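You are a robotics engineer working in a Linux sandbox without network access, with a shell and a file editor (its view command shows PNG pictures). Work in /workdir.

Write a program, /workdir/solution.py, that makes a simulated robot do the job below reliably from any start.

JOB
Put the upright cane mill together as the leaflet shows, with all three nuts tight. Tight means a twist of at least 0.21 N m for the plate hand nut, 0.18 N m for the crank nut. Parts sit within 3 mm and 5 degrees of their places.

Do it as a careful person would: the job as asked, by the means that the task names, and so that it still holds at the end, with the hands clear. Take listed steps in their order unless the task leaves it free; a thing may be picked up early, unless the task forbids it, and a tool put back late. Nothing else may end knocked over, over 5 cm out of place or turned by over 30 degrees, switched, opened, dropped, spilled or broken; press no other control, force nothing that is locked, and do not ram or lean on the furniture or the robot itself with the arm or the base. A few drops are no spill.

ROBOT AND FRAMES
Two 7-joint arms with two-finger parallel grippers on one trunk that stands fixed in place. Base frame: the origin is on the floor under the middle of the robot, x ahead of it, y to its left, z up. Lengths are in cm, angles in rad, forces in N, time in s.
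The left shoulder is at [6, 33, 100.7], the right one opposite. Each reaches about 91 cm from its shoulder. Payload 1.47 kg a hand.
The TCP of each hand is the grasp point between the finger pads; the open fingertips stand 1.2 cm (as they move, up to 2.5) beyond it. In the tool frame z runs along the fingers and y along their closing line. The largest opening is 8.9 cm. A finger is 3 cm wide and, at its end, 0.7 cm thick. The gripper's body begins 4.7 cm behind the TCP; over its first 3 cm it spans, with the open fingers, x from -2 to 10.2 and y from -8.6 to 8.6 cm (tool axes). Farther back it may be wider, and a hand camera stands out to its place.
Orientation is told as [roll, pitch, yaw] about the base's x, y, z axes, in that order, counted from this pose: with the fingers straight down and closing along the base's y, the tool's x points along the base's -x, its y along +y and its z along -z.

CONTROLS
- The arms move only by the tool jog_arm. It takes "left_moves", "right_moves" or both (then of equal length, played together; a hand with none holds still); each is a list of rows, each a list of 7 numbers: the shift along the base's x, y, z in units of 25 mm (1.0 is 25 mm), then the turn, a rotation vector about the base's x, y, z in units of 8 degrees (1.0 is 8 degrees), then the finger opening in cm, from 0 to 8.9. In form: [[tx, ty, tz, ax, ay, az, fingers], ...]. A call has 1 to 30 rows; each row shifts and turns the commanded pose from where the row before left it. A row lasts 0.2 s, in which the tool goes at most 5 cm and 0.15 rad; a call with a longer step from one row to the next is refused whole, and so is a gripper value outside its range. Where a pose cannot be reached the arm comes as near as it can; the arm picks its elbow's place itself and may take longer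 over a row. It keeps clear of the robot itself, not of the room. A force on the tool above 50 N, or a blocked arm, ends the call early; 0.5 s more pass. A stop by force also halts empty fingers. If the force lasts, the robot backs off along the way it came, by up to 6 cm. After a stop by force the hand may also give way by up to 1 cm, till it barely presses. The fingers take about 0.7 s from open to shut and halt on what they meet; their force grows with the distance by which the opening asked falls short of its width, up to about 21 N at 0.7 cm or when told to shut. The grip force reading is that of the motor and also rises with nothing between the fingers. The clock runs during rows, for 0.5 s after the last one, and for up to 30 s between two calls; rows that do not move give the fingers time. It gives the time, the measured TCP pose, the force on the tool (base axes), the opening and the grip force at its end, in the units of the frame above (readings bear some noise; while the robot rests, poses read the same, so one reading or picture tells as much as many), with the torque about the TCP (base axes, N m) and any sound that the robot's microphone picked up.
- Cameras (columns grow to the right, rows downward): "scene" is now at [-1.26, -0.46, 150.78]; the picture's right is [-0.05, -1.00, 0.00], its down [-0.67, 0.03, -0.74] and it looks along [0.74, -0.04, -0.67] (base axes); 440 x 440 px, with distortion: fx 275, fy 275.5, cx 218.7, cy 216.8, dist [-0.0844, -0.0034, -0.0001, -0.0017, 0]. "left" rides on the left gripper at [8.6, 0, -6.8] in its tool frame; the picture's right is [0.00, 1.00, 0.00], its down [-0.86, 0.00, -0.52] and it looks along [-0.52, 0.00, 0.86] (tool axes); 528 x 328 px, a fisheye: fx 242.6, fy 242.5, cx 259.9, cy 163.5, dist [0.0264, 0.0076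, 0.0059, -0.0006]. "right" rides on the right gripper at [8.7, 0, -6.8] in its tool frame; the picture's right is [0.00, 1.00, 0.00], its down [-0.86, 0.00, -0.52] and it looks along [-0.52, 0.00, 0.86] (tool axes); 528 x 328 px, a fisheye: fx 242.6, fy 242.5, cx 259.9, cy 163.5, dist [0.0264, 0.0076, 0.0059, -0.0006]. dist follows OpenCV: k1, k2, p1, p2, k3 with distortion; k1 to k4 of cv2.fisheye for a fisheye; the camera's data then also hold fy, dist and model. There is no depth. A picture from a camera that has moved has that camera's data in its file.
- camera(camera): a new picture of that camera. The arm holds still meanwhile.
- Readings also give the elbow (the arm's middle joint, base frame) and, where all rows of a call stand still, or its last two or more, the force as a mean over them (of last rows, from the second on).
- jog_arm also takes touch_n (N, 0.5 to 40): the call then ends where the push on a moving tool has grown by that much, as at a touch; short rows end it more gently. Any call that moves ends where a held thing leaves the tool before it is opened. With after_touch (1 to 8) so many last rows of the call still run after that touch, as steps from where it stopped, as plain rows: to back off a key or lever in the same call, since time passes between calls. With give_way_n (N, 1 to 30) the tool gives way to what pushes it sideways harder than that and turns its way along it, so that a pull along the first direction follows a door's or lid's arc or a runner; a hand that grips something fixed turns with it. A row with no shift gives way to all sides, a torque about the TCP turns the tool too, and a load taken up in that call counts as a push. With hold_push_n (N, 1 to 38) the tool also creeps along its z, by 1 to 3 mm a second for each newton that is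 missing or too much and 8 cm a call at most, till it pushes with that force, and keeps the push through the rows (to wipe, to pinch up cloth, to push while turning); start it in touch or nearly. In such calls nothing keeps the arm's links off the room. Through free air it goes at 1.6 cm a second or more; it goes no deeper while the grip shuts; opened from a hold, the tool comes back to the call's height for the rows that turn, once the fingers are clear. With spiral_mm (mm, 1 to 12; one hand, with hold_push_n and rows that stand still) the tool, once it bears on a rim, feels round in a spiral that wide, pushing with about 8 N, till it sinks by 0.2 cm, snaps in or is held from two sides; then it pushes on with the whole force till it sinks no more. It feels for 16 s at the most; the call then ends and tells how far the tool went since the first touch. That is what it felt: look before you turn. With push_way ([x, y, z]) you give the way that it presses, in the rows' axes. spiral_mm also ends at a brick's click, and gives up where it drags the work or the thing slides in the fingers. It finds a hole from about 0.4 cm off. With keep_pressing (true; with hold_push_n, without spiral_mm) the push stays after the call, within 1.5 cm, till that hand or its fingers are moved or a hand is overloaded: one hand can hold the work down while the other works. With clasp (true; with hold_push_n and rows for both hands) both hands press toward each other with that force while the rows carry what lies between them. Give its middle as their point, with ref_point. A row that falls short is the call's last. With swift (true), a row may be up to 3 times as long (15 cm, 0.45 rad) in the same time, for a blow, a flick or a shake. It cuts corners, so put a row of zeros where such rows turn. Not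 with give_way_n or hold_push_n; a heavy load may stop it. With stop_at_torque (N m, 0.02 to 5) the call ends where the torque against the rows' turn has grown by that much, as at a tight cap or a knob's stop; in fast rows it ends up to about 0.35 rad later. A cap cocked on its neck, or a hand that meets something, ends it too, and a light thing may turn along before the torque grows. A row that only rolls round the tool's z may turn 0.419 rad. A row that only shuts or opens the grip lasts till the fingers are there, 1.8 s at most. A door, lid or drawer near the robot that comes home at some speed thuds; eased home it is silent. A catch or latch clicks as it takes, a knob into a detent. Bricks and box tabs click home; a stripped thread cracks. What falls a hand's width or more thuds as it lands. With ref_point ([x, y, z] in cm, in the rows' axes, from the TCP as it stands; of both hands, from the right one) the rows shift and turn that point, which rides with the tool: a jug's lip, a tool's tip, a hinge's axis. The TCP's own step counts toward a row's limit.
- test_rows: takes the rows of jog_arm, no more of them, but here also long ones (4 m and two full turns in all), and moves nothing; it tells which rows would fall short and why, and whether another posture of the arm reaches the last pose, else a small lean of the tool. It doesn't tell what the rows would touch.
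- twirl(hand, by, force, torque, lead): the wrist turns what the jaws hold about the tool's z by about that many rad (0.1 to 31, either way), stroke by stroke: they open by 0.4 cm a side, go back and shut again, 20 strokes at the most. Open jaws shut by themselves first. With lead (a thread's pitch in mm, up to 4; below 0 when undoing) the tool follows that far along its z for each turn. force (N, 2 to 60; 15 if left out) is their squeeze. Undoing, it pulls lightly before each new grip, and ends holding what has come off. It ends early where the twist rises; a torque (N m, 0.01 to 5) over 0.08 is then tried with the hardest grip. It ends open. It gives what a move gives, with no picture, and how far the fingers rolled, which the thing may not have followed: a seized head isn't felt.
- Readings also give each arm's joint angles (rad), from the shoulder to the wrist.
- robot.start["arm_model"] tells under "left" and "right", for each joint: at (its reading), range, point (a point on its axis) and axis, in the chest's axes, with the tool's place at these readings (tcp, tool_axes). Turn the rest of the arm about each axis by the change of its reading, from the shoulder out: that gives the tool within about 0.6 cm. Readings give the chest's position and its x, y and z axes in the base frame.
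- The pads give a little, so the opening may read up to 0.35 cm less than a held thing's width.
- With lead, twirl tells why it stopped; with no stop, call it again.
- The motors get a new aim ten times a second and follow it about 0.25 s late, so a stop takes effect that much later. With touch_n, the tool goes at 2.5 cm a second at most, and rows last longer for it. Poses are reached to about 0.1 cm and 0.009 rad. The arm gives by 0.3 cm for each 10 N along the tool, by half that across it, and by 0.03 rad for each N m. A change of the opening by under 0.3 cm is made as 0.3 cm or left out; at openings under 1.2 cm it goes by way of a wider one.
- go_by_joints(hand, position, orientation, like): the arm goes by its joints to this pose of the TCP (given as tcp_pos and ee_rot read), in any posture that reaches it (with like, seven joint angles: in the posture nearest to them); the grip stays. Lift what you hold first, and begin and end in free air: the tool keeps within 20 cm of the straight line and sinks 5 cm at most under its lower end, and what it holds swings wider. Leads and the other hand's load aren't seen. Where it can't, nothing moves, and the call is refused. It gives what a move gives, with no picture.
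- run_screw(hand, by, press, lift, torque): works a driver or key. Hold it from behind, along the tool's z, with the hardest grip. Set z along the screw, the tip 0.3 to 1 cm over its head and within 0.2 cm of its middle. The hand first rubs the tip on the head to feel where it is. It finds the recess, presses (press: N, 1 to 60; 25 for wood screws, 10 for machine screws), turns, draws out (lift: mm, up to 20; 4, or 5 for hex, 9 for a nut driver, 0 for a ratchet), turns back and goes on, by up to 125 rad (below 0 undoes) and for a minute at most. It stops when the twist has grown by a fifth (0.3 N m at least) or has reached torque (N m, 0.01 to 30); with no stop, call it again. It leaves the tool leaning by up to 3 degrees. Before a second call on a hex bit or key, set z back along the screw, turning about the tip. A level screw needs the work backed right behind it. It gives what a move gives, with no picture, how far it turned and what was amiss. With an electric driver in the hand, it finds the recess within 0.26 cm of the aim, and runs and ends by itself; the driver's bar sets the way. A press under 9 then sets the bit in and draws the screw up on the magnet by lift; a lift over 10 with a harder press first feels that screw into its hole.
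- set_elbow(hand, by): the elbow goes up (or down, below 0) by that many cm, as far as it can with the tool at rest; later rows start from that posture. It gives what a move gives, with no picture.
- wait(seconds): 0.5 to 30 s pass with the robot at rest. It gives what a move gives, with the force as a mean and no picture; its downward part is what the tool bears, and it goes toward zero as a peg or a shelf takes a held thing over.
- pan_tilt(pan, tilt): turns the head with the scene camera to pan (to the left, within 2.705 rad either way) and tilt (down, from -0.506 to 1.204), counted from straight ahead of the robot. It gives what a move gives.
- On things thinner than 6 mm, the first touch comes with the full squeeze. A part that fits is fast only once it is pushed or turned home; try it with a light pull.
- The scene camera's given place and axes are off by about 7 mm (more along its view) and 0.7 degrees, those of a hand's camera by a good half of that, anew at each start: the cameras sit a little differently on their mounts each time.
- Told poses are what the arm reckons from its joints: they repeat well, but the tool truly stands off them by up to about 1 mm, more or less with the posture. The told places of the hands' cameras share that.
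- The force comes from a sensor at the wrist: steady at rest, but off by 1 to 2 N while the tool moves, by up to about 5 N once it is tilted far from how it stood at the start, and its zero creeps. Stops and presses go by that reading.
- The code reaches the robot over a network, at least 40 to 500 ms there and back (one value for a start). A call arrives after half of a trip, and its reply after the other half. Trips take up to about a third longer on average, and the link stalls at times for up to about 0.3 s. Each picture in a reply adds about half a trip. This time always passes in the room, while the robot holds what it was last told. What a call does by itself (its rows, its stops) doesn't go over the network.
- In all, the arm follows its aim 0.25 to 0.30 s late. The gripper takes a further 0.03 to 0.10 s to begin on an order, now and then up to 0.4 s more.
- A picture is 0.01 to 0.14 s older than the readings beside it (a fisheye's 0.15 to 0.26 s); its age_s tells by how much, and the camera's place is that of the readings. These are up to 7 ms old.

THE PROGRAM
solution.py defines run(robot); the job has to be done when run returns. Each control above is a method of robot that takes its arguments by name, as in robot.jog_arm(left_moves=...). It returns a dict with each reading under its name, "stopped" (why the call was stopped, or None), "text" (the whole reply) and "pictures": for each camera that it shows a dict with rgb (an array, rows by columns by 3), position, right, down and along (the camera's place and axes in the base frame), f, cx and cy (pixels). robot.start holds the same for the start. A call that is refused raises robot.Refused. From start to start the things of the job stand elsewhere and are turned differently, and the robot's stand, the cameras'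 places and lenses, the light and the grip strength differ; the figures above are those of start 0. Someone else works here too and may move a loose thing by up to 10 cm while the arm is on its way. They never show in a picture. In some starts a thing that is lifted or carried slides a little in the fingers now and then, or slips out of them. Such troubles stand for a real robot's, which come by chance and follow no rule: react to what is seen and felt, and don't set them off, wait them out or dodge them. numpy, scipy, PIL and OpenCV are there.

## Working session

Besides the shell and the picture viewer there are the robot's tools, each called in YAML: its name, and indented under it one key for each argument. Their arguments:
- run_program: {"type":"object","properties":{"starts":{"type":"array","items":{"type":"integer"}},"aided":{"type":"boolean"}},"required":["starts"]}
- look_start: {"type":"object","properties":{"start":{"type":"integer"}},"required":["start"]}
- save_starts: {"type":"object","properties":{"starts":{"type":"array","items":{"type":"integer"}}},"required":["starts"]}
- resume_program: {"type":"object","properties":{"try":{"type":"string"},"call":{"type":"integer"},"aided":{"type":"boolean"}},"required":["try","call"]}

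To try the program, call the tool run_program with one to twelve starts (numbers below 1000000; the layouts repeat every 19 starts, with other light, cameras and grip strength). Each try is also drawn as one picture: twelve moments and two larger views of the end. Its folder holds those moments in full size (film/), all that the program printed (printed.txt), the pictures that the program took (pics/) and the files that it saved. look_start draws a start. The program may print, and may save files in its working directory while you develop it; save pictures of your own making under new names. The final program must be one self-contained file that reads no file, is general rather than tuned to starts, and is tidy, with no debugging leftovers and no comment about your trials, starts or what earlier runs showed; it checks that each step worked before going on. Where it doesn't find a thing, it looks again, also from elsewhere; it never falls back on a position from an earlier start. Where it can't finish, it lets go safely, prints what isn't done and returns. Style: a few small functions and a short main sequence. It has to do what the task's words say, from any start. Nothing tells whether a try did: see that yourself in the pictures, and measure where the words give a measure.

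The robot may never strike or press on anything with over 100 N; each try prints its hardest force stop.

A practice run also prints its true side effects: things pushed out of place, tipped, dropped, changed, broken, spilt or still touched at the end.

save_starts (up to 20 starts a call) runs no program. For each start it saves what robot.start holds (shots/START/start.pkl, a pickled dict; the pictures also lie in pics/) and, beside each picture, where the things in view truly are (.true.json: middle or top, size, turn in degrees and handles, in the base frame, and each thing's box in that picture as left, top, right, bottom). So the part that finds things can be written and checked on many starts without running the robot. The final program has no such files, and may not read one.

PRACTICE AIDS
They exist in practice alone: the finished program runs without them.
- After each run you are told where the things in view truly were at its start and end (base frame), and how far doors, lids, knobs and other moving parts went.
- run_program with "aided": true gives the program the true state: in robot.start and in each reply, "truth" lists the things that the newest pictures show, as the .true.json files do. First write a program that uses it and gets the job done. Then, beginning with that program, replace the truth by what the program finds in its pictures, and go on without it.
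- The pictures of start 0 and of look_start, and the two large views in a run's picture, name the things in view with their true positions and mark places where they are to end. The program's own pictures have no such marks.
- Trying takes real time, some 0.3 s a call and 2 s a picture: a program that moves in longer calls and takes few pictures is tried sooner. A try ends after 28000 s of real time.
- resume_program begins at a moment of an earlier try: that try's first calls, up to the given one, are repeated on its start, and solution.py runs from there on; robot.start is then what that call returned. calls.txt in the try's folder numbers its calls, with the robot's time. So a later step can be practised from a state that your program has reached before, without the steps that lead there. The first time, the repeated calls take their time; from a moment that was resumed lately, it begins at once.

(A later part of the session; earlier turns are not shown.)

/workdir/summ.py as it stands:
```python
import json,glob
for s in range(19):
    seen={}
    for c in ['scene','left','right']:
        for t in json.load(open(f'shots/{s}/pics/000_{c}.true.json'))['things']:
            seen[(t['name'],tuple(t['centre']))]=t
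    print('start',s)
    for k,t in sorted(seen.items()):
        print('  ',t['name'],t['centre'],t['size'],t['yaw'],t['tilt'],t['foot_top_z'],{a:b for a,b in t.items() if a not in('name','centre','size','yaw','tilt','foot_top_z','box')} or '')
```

View /workdir/m.png

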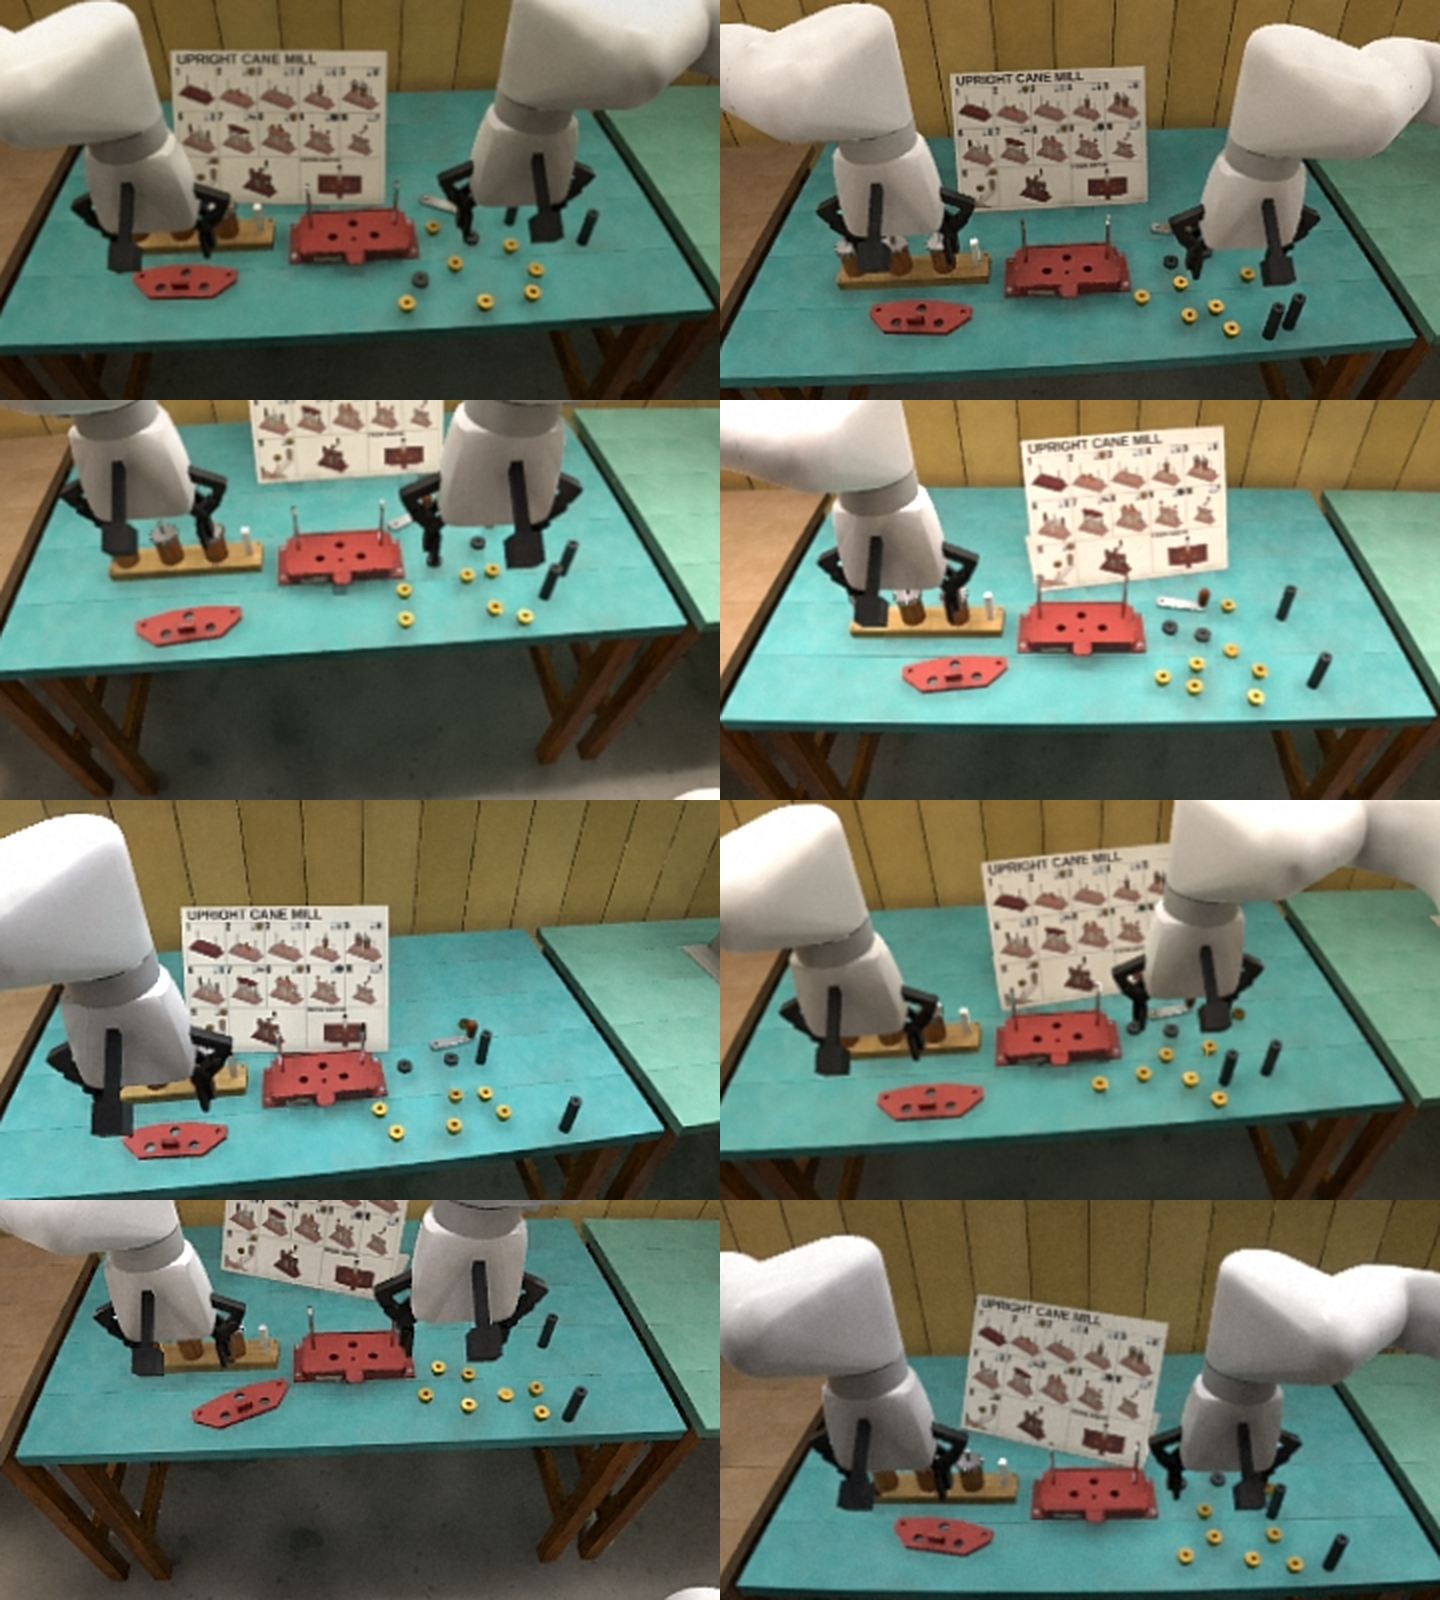

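```bash
cd /workdir && cat > camlib.py <<'E'
import numpy as np, cv2, json, pickle
from PIL import Image
def load(path):
    d=json.load(open(path[:-4]+'.json'))
    d={k:(np.array(v) if isinstance(v,list) else v) for k,v in d.items()}
    d['rgb']=np.array(Image.open(path).convert('RGB'))
    return d
def K(p): return np.array([[p['f'],0,p['cx']],[0,p['fy'],p['cy']],[0,0,1.]])
def RC(p):
    R=np.array([p['right'],p['down'],p['along']],float)
    u,s,v=np.linalg.svd(R); return u@v
def rays(p,uv):
    uv=np.array(uv,float).reshape(-1,1,2)
    if p['model']=='fisheye': n=cv2.fisheye.undistortPoints(uv,K(p),np.array(p['dist'],float))
    else: n=cv2.undistortPoints(uv,K(p),np.array(p['dist'],float))
    n=np.c_[n.reshape(-1,2),np.ones(len(uv))]@RC(p)
    return n/np.linalg.norm(n,axis=1,keepdims=True)
def onz(p,uv,z):
    r=rays(p,uv); o=np.array(p['position'])
    return o+r*((z-o[2])/r[:,2])[:,None]
def proj(p,P):
    P=(np.array(P,float).reshape(-1,3)-p['position'])@RC(p).T
    if p['model']=='fisheye': return cv2.fisheye.projectPoints(P.reshape(-1,1,3),np.zeros(3),np.zeros(3),K(p),np.array(p['dist'],float))[0].reshape(-1,2)
    return cv2.projectPoints(P,np.zeros(3),np.zeros(3),K(p),np.array(p['dist'],float))[0].reshape(-1,2)
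def tri(obs):
    A=np.zeros((3,3));b=np.zeros(3)
    for p,uv in obs:
        r=rays(p,uv)[0];M=np.eye(3)-np.outer(r,r);A+=M;b+=M@p['position']
    return np.linalg.solve(A,b)
E
python3 -c "
from camlib import *
for s in range(19):
    st=pickle.load(open(f'shots/{s}/start.pkl','rb'))
    print(s,st['left_tcp_pos'],st['left_ee_rot'],st['right_tcp_pos'],st['right_ee_rot'],st['chest position'],st['head pan, tilt'],st['pictures']['left']['f'],st['pictures']['left']['rgb'].shape,st['pictures']['scene']['rgb'].shape)
p=load('shots/0/pics/000_scene.png')
f=lambda x,y:(40+x/2,120+y/2)
print(onz(p,[f(175,205),f(385,205)],74))
print(onz(p,[f(290,263),f(420,263),f(355,225),f(335,238),f(373,238)],76))
"
python3 summ.py | grep -E "start|guide|driving|top plate|crank" | paste - - - - - | cut -c1-400 | sed 's/  */ /g' | sed 's/\[[0-9.]*, [0-9.]*\]//g'
```

```text
0 [41.93, 19.71, 104.12] [0.004, -0.002, -0.002] [41.87, -19.67, 105.72] [-0.004, -0.002, 0.0] [-0.0, -0.0, 100.7] [-0.051, 0.735] 242.6 (328, 528, 3) (440, 440, 3)
1 [43.31, 16.4, 107.52] [0.0, 0.0, -0.001] [40.75, -21.88, 105.54] [0.0, 0.0, 0.0] [-0.0, 0.01, 100.71] [-0.066, 0.668] 242.6 (328, 528, 3) (440, 440, 3)
2 [42.81, 17.64, 108.14] [-0.002, -0.002, 0.0] [35.68, -16.22, 111.16] [0.002, -0.002, -0.002] [-0.01, -0.0, 100.7] [-0.077, 0.876] 242.6 (328, 528, 3) (440, 440, 3)
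3 [42.8, 17.52, 107.21] [0.0, 0.0, 0.0] [35.44, -60.17, 111.04] [-0.002, -0.001, 0.0] [0.02, -0.0, 100.69] [-0.017, 0.754] 242.6 (328, 528, 3) (440, 440, 3)
4 [36.21, 14.98, 110.46] [0.002, -0.002, 0.0] [36.29, -59.22, 110.64] [-0.002, 0.0, 0.0] [-0.0, -0.0, 100.7] [-0.124, 0.679] 242.6 (328, 528, 3) (440, 440, 3)
5 [42.08, 19.26, 104.17] [0.0, 0.0, 0.0] [43.03, -16.95, 105.89] [0.0, 0.0, 0.0] [0.01, -0.01, 100.68] [-0.08, 0.721] 242.6 (328, 528, 3) (440, 440, 3)
6 [42.39, 18.63, 104.79] [0.004, 0.0, 0.002] [37.06, -12.55, 110.91] [-0.002, 0.0, 0.0] [-0.01, 0.01, 100.69] [-0.035, 0.871] 242.6 (328, 528, 3) (440, 440, 3)
7 [41.62, 20.25, 107.55] [0.0, 0.0, -0.002] [43.29, -16.37, 105.35] [0.0, -0.004, 0.001] [0.0, -0.02, 100.72] [-0.002, 0.649] 242.6 (328, 528, 3) (440, 440, 3)
8 [40.88, 21.64, 106.69] [0.0, 0.002, 0.0] [36.37, -14.54, 112.86] [-0.002, 0.0, 0.0] [0.02, -0.01, 100.72] [-0.038, 0.833] 242.6 (328, 528, 3) (440, 440, 3)
9 [36.82, 13.4, 114.57] [0.0, 0.0, 0.002] [42.08, -19.34, 108.59] [-0.002, -0.001, 0.0] [-0.0, 0.0, 100.69] [0.005, 0.759] 242.6 (328, 528, 3) (440, 440, 3)
10 [41.76, 20.0, 105.27] [0.0, 0.0, 0.0] [44.59, -67.26, 101.98] [0.0, 0.0, 0.002] [-0.0, 0.0, 100.7] [-0.072, 0.654] 242.6 (328, 528, 3) (440, 440, 3)
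11 [40.87, 21.78, 104.23] [0.002, -0.002, 0.002] [43.91, -14.73, 104.29] [0.0, 0.0, 0.0] [0.01, 0.01, 100.7] [-0.033, 0.869] 242.6 (328, 528, 3) (440, 440, 3)
12 [36.57, 13.95, 111.71] [0.0, 0.0, 0.0] [44.2, -67.73, 102.03] [-0.002, 0.0, 0.0] [-0.02, 0.01, 100.72] [-0.01, 0.827] 242.6 (328, 528, 3) (440, 440, 3)
13 [36.5, 14.26, 111.14] [0.0, 0.002, 0.002] [36.52, -14.24, 112.66] [0.0, 0.0, 0.0] [0.03, -0.01, 100.71] [-0.03, 0.81] 242.6 (328, 528, 3) (440, 440, 3)
14 [35.08, 17.38, 112.27] [0.0, 0.0, 0.0] [37.74, -10.53, 114.94] [0.0, 0.0, -0.002] [0.0, -0.01, 100.7] [-0.049, 0.78] 242.6 (328, 528, 3) (440, 440, 3)
15 [36.6, 13.88, 109.68] [0.0, 0.0, -0.002] [44.64, -12.4, 106.11] [0.0, -0.002, 0.0] [-0.01, 0.01, 100.71] [-0.08, 0.895] 242.6 (328, 528, 3) (440, 440, 3)
16 [42.65, 17.87, 104.46] [0.002, 0.001, 0.0] [44.35, -67.55, 102.07] [0.0, 0.0, -0.002] [-0.0, -0.01, 100.71] [0.079, 0.927] 242.6 (328, 528, 3) (440, 440, 3)
17 [35.99, 15.45, 111.27] [0.002, 0.002, 0.0] [43.41, -16.05, 104.82] [0.0, 0.0, 0.0] [0.01, 0.0, 100.71] [-0.023, 0.897] 242.6 (328, 528, 3) (440, 440, 3)
18 [40.45, 22.62, 107.47] [0.002, 0.0, 0.002] [35.27, -16.99, 113.01] [0.0, 0.0, 0.0] [0.01, 0.01, 100.71] [-0.03, 0.827] 242.6 (328, 528, 3) (440, 440, 3)
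[[ 82.02725746  32.71571114  74.        ]
 [ 79.8431735  -10.26035659  74.        ]]
[[ 63.59154386   8.2337873   76.        ]
 [ 62.38894159 -14.92283286  76.        ]
 [ 72.48975975  -3.79595074  76.        ]
 [ 69.2916334    0.08736231  76.        ]
 [ 68.92579353  -6.98189512  76.        ]]
start 0	 cane guide [71.1, 14.2, 78.6] [1.3, 1.5, 7.8] -90.0 0  	 driving roller [71.0, 37.5, 81.7] [5.4, 5.3, 14.8] -90.0 0  	 mill crank [77.0, -21.6, 76.7] [10.3, 2.4, 5.4] -121.0 0  	 mill top plate [60.7, 27.4, 75.5] [18.6, 7.1, 3.0] -92.0 0  
start 1	 cane guide [71.1, 14.2, 78.6] [1.3, 1.5, 7.8] -90.0 0  	 driving roller [71.0, 37.5, 81.7] [5.4, 5.3, 14.8] -90.0 0  	 mill crank [79.9, -26.6, 76.7] [10.3, 2.4, 5.4] -98.0 0  	 mill top plate [60.1, 24.0, 75.5] [18.6, 7.1, 3.0] -94.0 0  
start 2	 cane guide [71.1, 14.2, 78.6] [1.3, 1.5, 7.8] -90.0 0  	 driving roller [71.0, 37.5, 81.7] [5.4, 5.3, 14.8] -90.0 0  	 mill crank [79.9, -18.1, 76.7] [10.3, 2.4, 5.4] -61.0 0  	 mill top plate [55.9, 24.5, 75.5] [18.6, 7.1, 3.0] -84.0 0  
start 3	 cane guide [71.1, 14.2, 78.6] [1.3, 1.5, 7.8] -90.0 0  	 driving roller [71.0, 37.5, 81.7] [5.4, 5.3, 14.8] -90.0 0  	 mill crank [76.1, -23.3, 76.7] [10.3, 2.4, 5.4] -101.0 0  	 mill top plate [59.1, 19.6, 75.5] [18.6, 7.1, 3.0] -83.0 0  
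start 4	 cane guide [71.1, 14.2, 78.6] [1.3, 1.5, 7.8] -90.0 0  	 driving roller [71.0, 37.5, 81.7] [5.4, 5.3, 14.8] -90.0 0  	 mill crank [76.7, -31.3, 76.7] [10.3, 2.4, 5.4] -83.0 0  	 mill top plate [58.3, 24.5, 75.5] [18.6, 7.1, 3.0] -92.0 0  
start 5	 cane guide [71.1, 14.2, 78.6] [1.3, 1.5, 7.8] -90.0 0  	 driving roller [71.0, 37.5, 81.7] [5.4, 5.3, 14.8] -90.0 0  	 mill crank [75.3, -26.9, 76.7] [10.3, 2.4, 5.4] -81.0 0  	 mill top plate [56.7, 20.2, 75.5] [18.6, 7.1, 3.0] -90.0 0  
start 6	 cane guide [71.1, 14.2, 78.6] [1.3, 1.5, 7.8] -90.0 0  	 driving roller [71.0, 37.5, 81.7] [5.4, 5.3, 14.8] -90.0 0  	 mill crank [82.7, -28.6, 76.7] [10.3, 2.4, 5.4] -78.0 0  	 mill top plate [58.9, 18.2, 75.5] [18.6, 7.1, 3.0] -66.0 0  
start 7	 cane guide [71.1, 14.2, 78.6] [1.3, 1.5, 7.8] -90.0 0  	 driving roller [71.0, 37.5, 81.7] [5.4, 5.3, 14.8] -90.0 0  	 mill crank [78.7, -27.7, 76.7] [10.3, 2.4, 5.4] -106.0 0  	 mill top plate [60.1, 24.9, 75.5] [18.6, 7.1, 3.0] -99.0 0  
start 8	 cane guide [71.1, 14.2, 78.6] [1.3, 1.5, 7.8] -90.0 0  	 driving roller [71.0, 37.5, 81.7] [5.4, 5.3, 14.8] -90.0 0  	 mill crank [76.6, -27.5, 76.7] [10.3, 2.4, 5.4] -82.0 0  	 mill top plate [61.0, 25.1, 75.5] [18.6, 7.1, 3.0] -80.0 0  
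start 9	 cane guide [71.1, 14.2, 78.6] [1.3, 1.5, 7.8] -90.0 0  	 driving roller [71.0, 37.5, 81.7] [5.4, 5.3, 14.8] -90.0 0  	 mill crank [76.7, -26.6, 76.7] [10.3, 2.4, 5.4] -92.0 0  	 mill top plate [56.1, 19.6, 75.5] [18.6, 7.1, 3.0] -91.0 0  
start 10	 cane guide [71.1, 14.2, 78.6] [1.3, 1.5, 7.8] -90.0 0  	 driving roller [71.0, 37.5, 81.7] [5.4, 5.3, 14.8] -90.0 0  	 mill crank [83.0, -26.4, 76.7] [10.3, 2.4, 5.4] -80.0 0  	 mill top plate [58.1, 26.1, 75.5] [18.6, 7.1, 3.0] -101.0 0  
start 11	 cane guide [71.1, 14.2, 78.6] [1.3, 1.5, 7.8] -90.0 0  	 driving roller [71.0, 37.5, 81.7] [5.4, 5.3, 14.8] -90.0 0  	 mill crank [82.4, -16.7, 76.7] [10.3, 2.4, 5.4] -65.0 0  	 mill top plate [57.0, 20.3, 75.5] [18.6, 7.1, 3.0] -84.0 0  
start 12	 cane guide [71.1, 14.2, 78.6] [1.3, 1.5, 7.8] -90.0 0  	 driving roller [71.0, 37.5, 81.7] [5.4, 5.3, 14.8] -90.0 0  	 mill crank [77.4, -16.8, 76.7] [10.3, 2.4, 5.4] -91.0 0  	 mill top plate [55.8, 16.2, 75.5] [18.6, 7.1, 3.0] -98.0 0  
start 13	 cane guide [71.1, 14.2, 78.6] [1.3, 1.5, 7.8] -90.0 0  	 driving roller [71.0, 37.5, 81.7] [5.4, 5.3, 14.8] -90.0 0  	 mill crank [76.1, -25.6, 76.7] [10.3, 2.4, 5.4] -98.0 0  	 mill top plate [60.8, 25.0, 75.5] [18.6, 7.1, 3.0] -98.0 0  
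start 14	 cane guide [71.1, 14.2, 78.6] [1.3, 1.5, 7.8] -90.0 0  	 driving roller [71.0, 37.5, 81.7] [5.4, 5.3, 14.8] -90.0 0  	 mill crank [83.3, -26.8, 76.7] [10.3, 2.4, 5.4] -90.0 0  	 mill top plate [57.4, 25.8, 75.5] [18.6, 7.1, 3.0] -92.0 0  
start 15	 cane guide [71.1, 14.2, 78.6] [1.3, 1.5, 7.8] -90.0 0  	 driving roller [71.0, 37.5, 81.7] [5.4, 5.3, 14.8] -90.0 0  	 mill crank [80.3, -29.2, 76.7] [10.3, 2.4, 5.4] -71.0 0  	 mill top plate [59.3, 21.5, 75.5] [18.6, 7.1, 3.0] -110.0 0  
start 16	 cane guide [71.1, 14.2, 78.6] [1.3, 1.5, 7.8] -90.0 0  	 driving roller [71.0, 37.5, 81.7] [5.4, 5.3, 14.8] -90.0 0  	 mill crank [85.5, -25.3, 76.7] [10.3, 2.4, 5.4] -104.0 0  	 mill top plate [58.2, 26.8, 75.5] [18.6, 7.1, 3.0] -70.0 0  
start 17	 cane guide [71.1, 14.2, 78.6] [1.3, 1.5, 7.8] -90.0 0  	 driving roller [71.0, 37.5, 81.7] [5.4, 5.3, 14.8] -90.0 0  	 mill crank [75.9, -23.1, 76.7] [10.3, 2.4, 5.4] -81.0 0  	 mill top plate [58.1, 24.4, 75.5] [18.6, 7.1, 3.0] -108.0 0  
start 18	 cane guide [71.1, 14.2, 78.6] [1.3, 1.5, 7.8] -90.0 0  	 driving roller [71.0, 37.5, 81.7] [5.4, 5.3, 14.8] -90.0 0  	 mill crank [78.3, -14.8, 76.7] [10.3, 2.4, 5.4] -94.0 0  	 mill top plate [60.8, 23.3, 75.5] [18.6, 7.1, 3.0] -96.0 0  
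```

look_start:
  start: 3

```text
t: 0.0
left_tcp_pos: [42.8, 17.52, 107.21]
left_ee_rot: [0.0, 0.0, 0.0]
left_contact_force: [0.0, 0.0, 0.0]
left_ft_torque: [0.0, 0.0, 0.0]
left_width: 8.89
left_grip_force: 0.0
left_joint angles: [0.684, -0.279, -0.244, 2.019, -0.068, 1.395, -2.683]
left_elbow: [4.3, 36.0, 130.32]
right_tcp_pos: [35.44, -60.17, 111.04]
right_ee_rot: [-0.002, -0.001, 0.0]
right_contact_force: [0.0, 0.0, 0.0]
right_ft_torque: [0.0, 0.0, 0.0]
right_width: 8.89
right_grip_force: 0.0
right_joint angles: [-0.915, -0.257, 0.143, 1.895, 0.037, 1.499, 2.363]
right_elbow: [5.11, -30.61, 130.41]
chest position: [0.02, -0.0, 100.69]
chest axes: [[1.0, 0.0, 0.0], [0.0, 1.0, 0.0], [0.0, 0.0, 1.0]]
head pan, tilt: [-0.017, 0.754]
pictures: runs/002_start3/pics/000_scene.png, runs/002_start3/pics/000_right.png, runs/002_start3/pics/000_left.png
```

View /workdir/runs/002_start3/pics/000_scene.png

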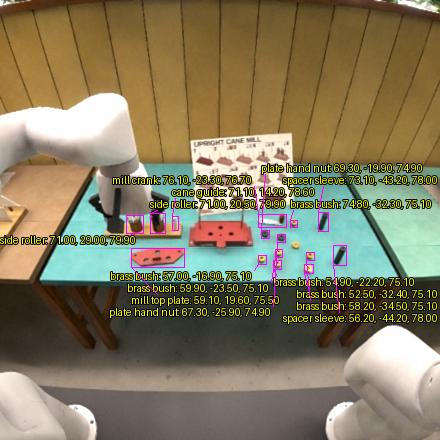

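```bash
cd /workdir && mkdir -p dev && cat > dev/base0.py <<'E'
import numpy as np, cv2, pickle
from scipy.spatial.transform import Rotation as Rot
DOWN=np.diag([-1.,1.,-1.])
def ori(roll=0,pitch=0,yaw=0): return Rot.from_euler('xyz',[roll,pitch,yaw],degrees=True).as_matrix()@DOWN
class Arm:
    def __init__(s,robot,name):
        s.robot=robot;s.name=name;s.r=robot.start;s.w=min(8.9,s.r[name+'_width'])
    @property
    def p(s): return np.array(s.r[s.name+'_tcp_pos'])
    @property
    def R(s): return Rot.from_euler('xyz',s.r[s.name+'_ee_rot']).as_matrix()@DOWN
    def show(s,tag=''):
        n=s.name;r=s.r
        print(tag,n,'t',r['t'],r[n+'_tcp_pos'],r[n+'_ee_rot'],'F',r[n+'_contact_force'],'T',r[n+'_ft_torque'],'w',r[n+'_width'],r[n+'_grip_force'],'q',r[n+'_joint angles'],r['stopped'])
    def rows(s,p=None,R=None,w=None,step=4.,turn=.14):
        d=np.zeros(3) if p is None else np.array(p,float)-s.p
        a=np.zeros(3) if R is None else Rot.from_matrix(R@s.R.T).as_rotvec()
        if w is not None: s.w=w
        n=int(max(1,np.ceil(np.linalg.norm(d)/step),np.ceil(np.linalg.norm(a)/turn)))
        return [[*map(float,d/n/2.5),*map(float,np.degrees(a)/n/8),float(s.w)]]*n
    def jog(s,rows,**k):
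        for i in range(0,len(rows),30):
            s.r=s.robot.jog_arm(**{s.name+'_moves':rows[i:i+30]},**k)
            if s.r['stopped']: break
        return s.r
    def go(s,p=None,R=None,w=None,step=4.,turn=.14,**k):
        return s.jog(s.rows(p,R,w,step,turn),**k)
    def cam(s):
        return s.robot.camera(camera=s.name)['pictures'][s.name]
E
cat dev/base0.py > solution.py; cat >> solution.py <<'E'
def run(robot):
    L=Arm(robot,'left');R=Arm(robot,'right')
    R.go([45,-35,105]);R.show();print(R.r['text'],R.r.keys(),R.r['pictures'].keys())
    for p,o in [([62,11,102],(0,-20,0)),([72,11,102],(0,-20,0)),([78,22,103],(0,-15,0)),([78,11,103],(0,-15,0)),([78,0,103],(0,-15,0)),([68,-2,98],(0,-15,0)),([62,-3,95],(0,0,0)),([62,-3,95],(0,25,0)),([62,25,97],(0,0,0)),([62,25,97],(0,25,0)),([55,27,88],(0,15,0))]:
        L.go(p,ori(*o));L.show();L.cam()
    L.go([45,30,105],ori())
    for p,o in [([50,-25,92],(0,10,0)),([68,-22,90],(0,10,0)),([52,-12,81],(0,0,0))]:
        R.go(p,ori(*o));R.show();R.cam()
    robot.camera(camera='scene')
E
```

```text
(no output)
```

run_program:
  starts: [0]
  aided: true

```text
start 0: the program ran to its end; ended at 33 s after 31 calls; force stops 0; side effects: none; picture: runs/003_start0/film.png
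truly, at the start (base frame, cm): brass bush middle [52.9, -11.2, 75.1], turned -80.0 degrees; brass bush middle [52.3, -24.3, 75.1], turned -90.0 degrees; brass bush middle [53.7, -32.9, 75.1], turned -89.0 degrees; brass bush middle [70.2, -18.2, 75.1], turned -93.0 degrees; brass bush middle [61.0, -20.8, 75.1], turned -92.0 degrees; brass bush middle [64.7, -31.9, 75.1], turned -90.0 degrees; driving roller middle [71.0, 37.5, 81.7], turned -90.0 degrees; side roller middle [71.0, 29.0, 79.9], turned -90.0 degrees; side roller middle [71.0, 20.5, 79.9], turned -90.0 degrees; cane guide middle [71.1, 14.2, 78.6], turned -90.0 degrees; spacer sleeve middle [66.0, -46.6, 78.0], turned -72.0 degrees; spacer sleeve middle [72.2, -33.9, 78.0], turned -100.0 degrees; mill top plate middle [60.7, 27.4, 75.5], turned -92.0 degrees; mill crank middle [77.0, -21.6, 76.7], turned -121.0 degrees; plate hand nut middle [58.1, -14.2, 74.9], turned -68.0 degrees; plate hand nut middle [67.5, -25.1, 74.9], turned -121.0 degrees
truly, at the end (base frame, cm): brass bush middle [52.9, -11.2, 75.1], turned -80.0 degrees; brass bush middle [52.3, -24.3, 75.1], turned -90.0 degrees; brass bush middle [53.7, -32.9, 75.1], turned -89.0 degrees; brass bush middle [70.2, -18.2, 75.1], turned -93.0 degrees; brass bush middle [61.0, -20.8, 75.1], turned -92.0 degrees; brass bush middle [64.7, -31.9, 75.1], turned -90.0 degrees; driving roller middle [71.0, 37.5, 81.7], turned -90.0 degrees; side roller middle [71.0, 29.0, 79.9], turned -90.0 degrees; side roller middle [71.0, 20.5, 79.9], turned -90.0 degrees; cane guide middle [71.1, 14.2, 78.6], turned -90.0 degrees; spacer sleeve middle [66.0, -46.6, 78.0], turned -72.0 degrees; spacer sleeve middle [72.2, -33.9, 78.0], turned -100.0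 degrees; mill top plate middle [60.7, 27.4, 75.5], turned -92.0 degrees; mill crank middle [77.0, -21.6, 76.7], turned -121.0 degrees; plate hand nut middle [58.1, -14.2, 74.9], turned -68.0 degrees; plate hand nut middle [67.5, -25.1, 74.9], turned -121.0 degrees
ight joints allow a turn about the tool's z of", 'chest position', 'chest axes', 'head pan, tilt', 'truth', 'pictures']) dict_keys([])
 left t 3.4 [62.06, 11.01, 102.03] [-0.002, -0.344, 0.002] F [0.1, -0.2, -0.2] T [0.02, 0.02, -0.01] w 8.88 0.0 q [1.377, 0.367, -1.107, 1.758, 0.271, 0.897, -2.923] None
 left t 4.9 [72.0, 11.01, 101.95] [0.003, -0.349, 0.002] F [0.5, 0.4, 0.1] T [-0.06, 0.07, -0.03] w 8.88 0.0 q [0.932, 0.696, -0.895, 1.262, 0.496, 1.073, -3.047] None
 left t 7.4 [77.99, 21.92, 103.06] [-0.005, -0.269, -0.004] F [0.1, -0.1, -0.2] T [0.02, 0.02, 0.0] w 8.88 0.0 q [0.302, 0.817, -0.319, 0.775, 0.215, 1.307, -3.061] None
 left t 8.9 [77.89, 16.38, 102.97] [-0.002, -0.265, -0.002] F [-0.3, 0.2, 0.3] T [-0.02, -0.03, -0.01] w 8.88 0.1 q [0.321, 0.983, -0.291, 0.469, 0.197, 1.445, -2.955] None
 left t 10.8 [77.69, 15.57, 102.87] [-0.002, -0.263, -0.002] F [-0.2, -0.1, 0.2] T [0.01, -0.01, -0.01] w 8.88 0.0 q [0.305, 1.058, -0.279, 0.326, 0.194, 1.511, -2.93] None
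 left t 13.9 [67.98, -2.06, 98.04] [-0.002, -0.265, -0.002] F [0.1, 0.1, -0.1] T [-0.01, 0.02, 0.0] w 8.88 0.1 q [0.749, 0.733, -0.337, 1.061, 0.105, 1.141, -2.656] None
 left t 15.2 [62.0, -2.93, 94.99] [0.0, 0.004, -0.003] F [-0.2, 0.3, -0.1] T [-0.04, -0.02, 0.01] w 8.88 0.1 q [0.707, 0.77, -0.253, 0.997, 0.178, 1.398, -2.655] None
 left t 17.4 [61.93, -3.01, 95.03] [0.007, 0.133, 0.003] F [0.1, 0.0, 0.0] T [-0.01, 0.02, 0.0] w 8.88 0.1 q [0.586, 1.082, -0.187, 0.412, 0.225, 1.772, -2.618] None
 left t 20.2 [62.04, 25.17, 97.04] [-0.002, -0.002, -0.002] F [-0.2, 0.6, 0.0] T [-0.05, -0.03, 0.0] w 8.88 0.0 q [0.358, 0.33, -0.258, 1.62, 0.091, 1.203, -3.063] None
 left t 22.1 [62.01, 24.82, 96.97] [-0.005, 0.436, -0.002] F [0.0, -0.1, -0.5] T [0.0, 0.02, 0.0] w 8.88 0.2 q [0.169, 0.857, -0.12, 0.75, 0.136, 1.972, -3.047] None
 left t 24.4 [55.07, 27.02, 87.9] [0.003, 0.265, 0.003] F [0.1, 0.0, 0.0] T [-0.02, 0.01, 0.01] w 8.88 0.0 q [0.183, 0.377, -0.084, 1.775, 0.058, 1.255, -3.063] None
 right t 28.2 [50.0, -24.96, 92.05] [-0.007, 0.176, 0.0] F [0.3, 0.1, 0.2] T [0.0, 0.03, -0.01] w 8.88 0.0 q [2.056, -0.468, -1.731, 2.0, -0.428, 1.274, -2.625] None
 right t 30.1 [67.99, -22.02, 89.94] [0.007, 0.171, 0.0] F [0.6, -0.1, 0.1] T [0.01, 0.07, -0.01] w 8.88 0.1 q [2.833, -0.993, -2.18, 1.026, -0.679, 1.592, -2.669] None
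 right t 32.2 [52.07, -12.16, 81.04] [-0.001, 0.002, -0.005] F [0.6, -0.4, 0.2] T [0.04, 0.1, -0.01] w 8.88 0.1 q [2.571, -0.668, -2.051, 2.04, -0.768, 0.916, -2.19] None
```

```bash
cd /workdir && ls runs/003_start0 runs/003_start0/pics | tr '\n' ' '; head -30 runs/003_start0/printed.txt | cut -c1-700; cat runs/003_start0/calls.txt | head -5 | cut -c1-300
cat > mont.py <<'E'
import sys
from PIL import Image, ImageDraw
# usage: mont.py out scale cols [crop=l,t,r,b] files
out,sc,cols=sys.argv[1],float(sys.argv[2]),int(sys.argv[3]);fs=sys.argv[4:];crop=None
if fs[0].startswith('crop='): crop=tuple(map(int,fs[0][5:].split(',')));fs=fs[1:]
ims=[]
for f in fs:
    m=Image.open(f).convert('RGB')
    if crop: m=m.crop(crop)
    if '_left' in f or '_right' in f: m=m.rotate(180)
    m=m.resize((int(m.width*sc),int(m.height*sc)),Image.LANCZOS)
    ImageDraw.Draw(m).text((2,2),f.split('/')[-1],fill=(255,255,0));ims.append(m)
w=max(m.width for m in ims);h=max(m.height for m in ims)
W=Image.new('RGB',(w*min(cols,len(ims)),h*((len(ims)+cols-1)//cols)))
for i,m in enumerate(ims): W.paste(m,((i%cols)*w,(i//cols)*h))
W.save(out)
E
python3 mont.py m.png 1 3 runs/003_start0/pics/*.png
```

```text
runs/003_start0: calls.txt film film.png pics printed.txt solution.py  runs/003_start0/pics: 000_left.json 000_left.png 000_right.json 000_right.png 000_scene.json 000_scene.png 003_left.json 003_left.png 005_left.json 005_left.png 008_left.json 008_left.png 010_left.json 010_left.png 013_left.json 013_left.png 015_left.json 015_left.png 017_left.json 017_left.png 020_left.json 020_left.png 022_left.json 022_left.png 024_left.json 024_left.png 027_left.json 027_left.png 030_right.json 030_right.png 033_right.json 033_right.png 035_right.json 035_right.png 036_scene.json 036_scene.png  right t 1.4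 [45.01, -35.02, 105.01] [-0.002, 0.0, 0.0] F [0.7, 0.1, 0.1] T [-0.02, 0.1, -0.01] w 8.88 0.2 q [1.272, -0.688, -0.977, 2.073, -0.557, 1.511, -2.684] None
t: 1.4
left_tcp_pos: [41.94, 19.72, 104.11]
left_ee_rot: [0.002, -0.002, -0.002]
left_contact_force: [0.0, 0.3, 0.1]
left_ft_torque: [-0.03, 0.0, 0.0]
left_width: 8.88
left_grip_force: 0.0
left_joint angles: [1.408, -0.538, -0.838, 2.138, -0.4, 1.398, -2.423]
left_elbow: [7.89, 45.5, 127.7]
right_tcp_pos: [45.01, -35.02, 105.01]
right_ee_rot: [-0.002, 0.0, 0.0]
right_contact_force: [0.7, 0.1, 0.1]
right_ft_torque: [-0.02, 0.1, -0.01]
right_width: 8.88
right_grip_force: 0.2
right_joint angles: [1.272, -0.688, -0.977, 2.073, -0.557, 1.511, -2.684]
right_elbow: [5.29, -49.89, 125.2]
right joints allow a turn about the tool's z of: [6.283, -0.873]
chest position: [-0.0, 0.01, 100.7]
chest axes: [[1.0, -0.0001, 0.0], [0.0001, 1.0, -0.0001], [0.0, 0.0001, 1.0]]
head pan, tilt: [-0.051, 0.735] dict_keys(['stopped', 'text', 't', 'left_tcp_pos', 'left_ee_rot', 'left_contact_force', 'left_ft_torque', 'left_width', 'left_grip_force', 'left_joint angles', 'left_elbow', 'right_tcp_pos', 'right_ee_rot', 'right_contact_force', 'right_ft_torque', 'right_width', 'right_grip_force', 'right_joint angles', 'right_elbow', "right joints allow a turn about the tool's z of", 'chest position', 'chest axes', 'head pan, tilt', 'truth', 'pictures']) dict_keys([])
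 left t 3.4 [62.06, 11.01, 102.03] [-0.002, -0.344, 0.002] F [0.1, -0.2, -0.2] T [0.02, 0.02, -0.01] w 8.88 0.0 q [1.377, 0.367, -1.107, 1.758, 0.271, 0.897, -2.923] None
 left t 4.9 [72.0, 11.01, 101.95] [0.003, -0.349, 0.002] F [0.5, 0.4, 0.1] T [-0.06, 0.07, -0.03] w 8.88 0.0 q [0.932, 0.696, -0.895, 1.262, 0.496, 1.073, -3.047] None
 left t 7.4 [77.99, 21.92, 103.06] [-0.005, -0.269, -0.004] F [0.1, -0.1, -0.2] T [0.02, 0.02, 0.0] w 8.88 0.0 q [0.302, 0.817, -0.319, 0.775, 0.215, 1.307, -3.061] None
 left t 8.9 [77.89, 16.38, 102.97] [-0.002, -0.265, -0.002] F [-0.3, 0.2, 0.3] T [-0.02, -0.03, -0.01] w 8.88 0.1 q [0.321, 0.983, -0.291, 0.469, 0.197, 1.445, -2.955] None
 left t 10.8 [77.69, 15.57, 102.87] [-0.002, -0.263, -0.002] F [-0.2, -0.1, 0.2] T [0.01, -0.01, -0.01] w 8.88 0.0 q [0.305, 1.058, -0.279, 0.326, 0.194, 1.511, -2.93] None
 left t 13.9 [67.98, -2.06, 98.04] [-0.002, -0.265, -0.002] F [0.1, 0.1, -0.1] T [-0.01, 0.02, 0.0] w 8.88 0.1 q [0.749, 0.733, -0.337, 1.061, 0.105, 1.141, -2.656] None
 left t 15.2 [62.0, -2.93, 94.99] [0.0, 0.004, -0.003] F [-0.2, 0.3, -0.1] T [-0.04, -0.02, 0.01] w 8.88 0.1 q [0.707, 0.77, -0.253, 0.997, 0.178, 1.398, -2.655] None
 left t 17.4 [61.93, -3.01, 95.03] [0.007, 0.133, 0.003] F [0.1, 0.0, 0.0] T [-0.01, 0.02, 0.0] w 8.88 0.1 q [0.586, 1.082, -0.187, 0.412, 0.225, 1.772, -2.618] None
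1 1.4 s jog_arm
2 3.4 s jog_arm
3 3.6 s camera
4 4.9 s jog_arm
5 5.1 s camera
```

View /workdir/m.png

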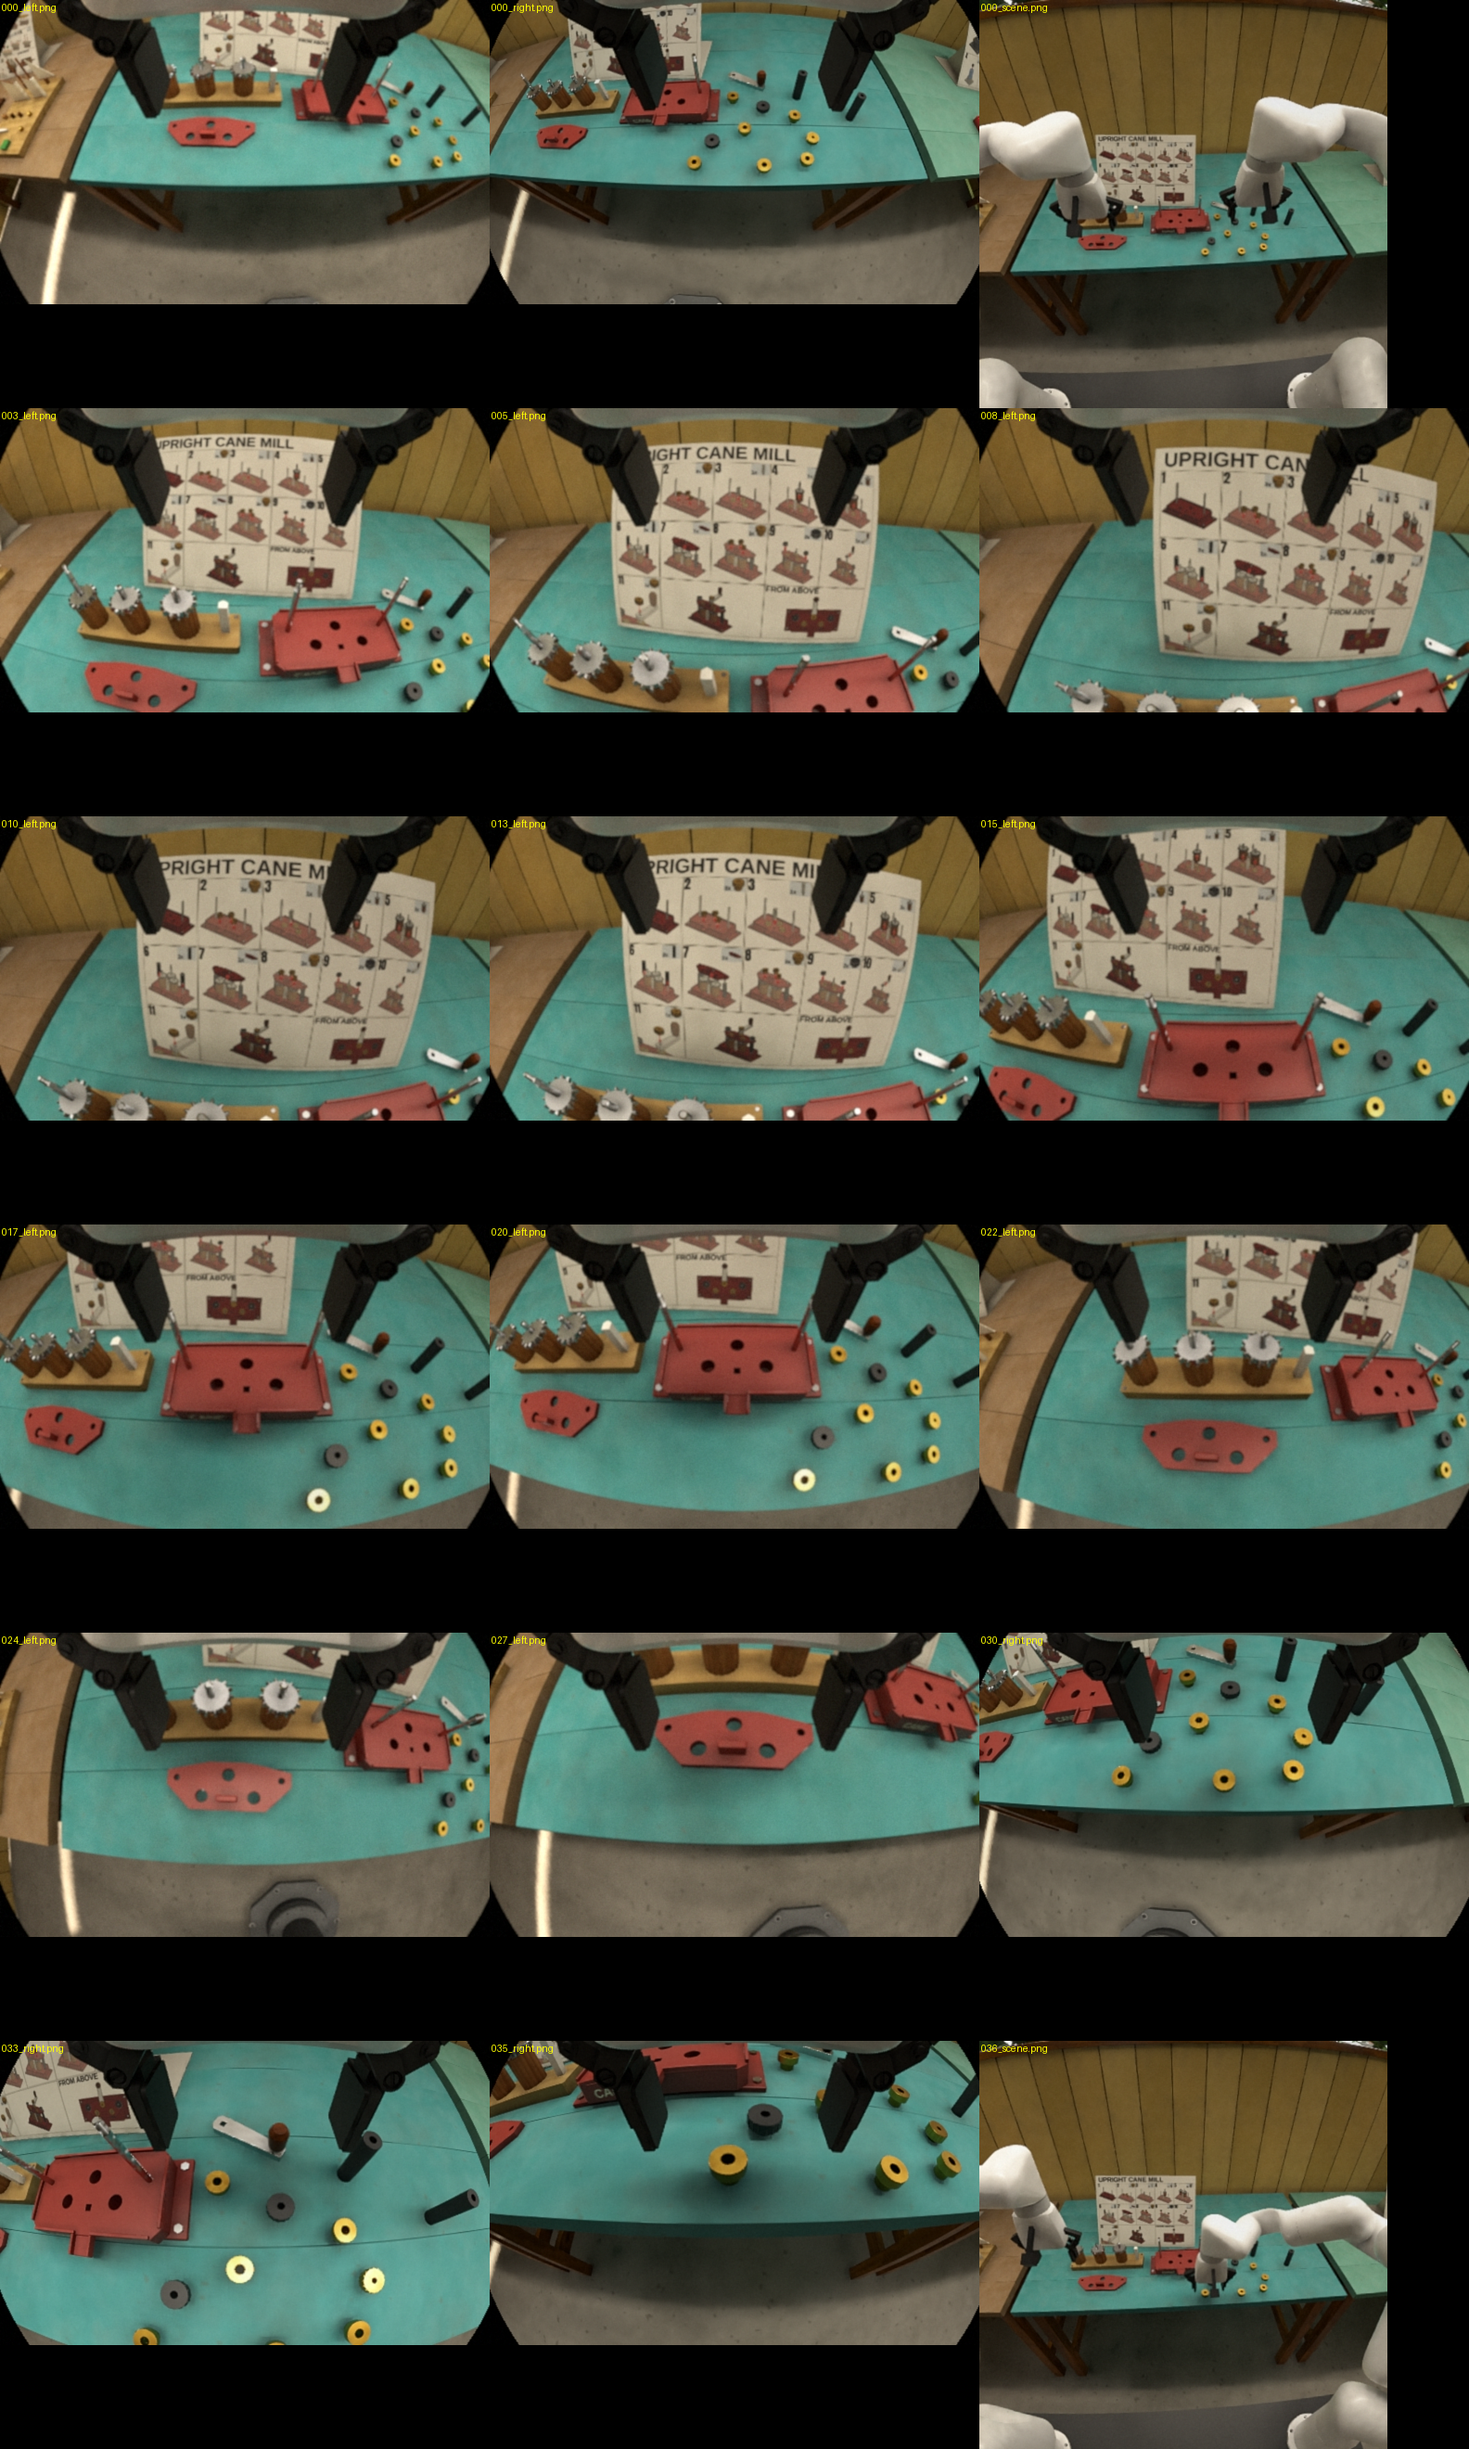

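```bash
cd /workdir && python3 mont.py m.png 4 1 crop=50,50,390,300 runs/003_start0/pics/010_left.png; python3 -c "
from camlib import *
a=load('runs/003_start0/pics/008_left.png');b=load('runs/003_start0/pics/005_left.png');c=load('runs/003_start0/pics/013_left.png');s=load('runs/003_start0/pics/036_scene.png')
k=1584/1484
def f(x,y,i,j): return (527-(x*k-528*i),327-(y*k-440*j))
def g(x,y,i,j): return ((x*k-528*i),(y*k-440*j))
print(tri([(a,f(1168,454,2,1)),(s,g(1108,2198,2,5))]))
print(tri([(a,f(1451,488,2,1)),(s,g(1208,2198,2,5)),(c,f(930,888,1,2))]))
print(tri([(a,f(1171,658,2,1)),(b,f(624,633,1,1)),(c,f(637,1064,1,2))]))
print(tri([(a,f(1414,662,2,1)),(b,f(868,648,1,1)),(c,f(894,1076,1,2))]))
"
```

```text
[100.19450941  31.71124527  98.78618945]
[ 94.33044368 -11.21119149  99.71315174]
[81.73068132 32.83161045 73.86853276]
[78.17653787 -8.96786639 74.39702465]
```

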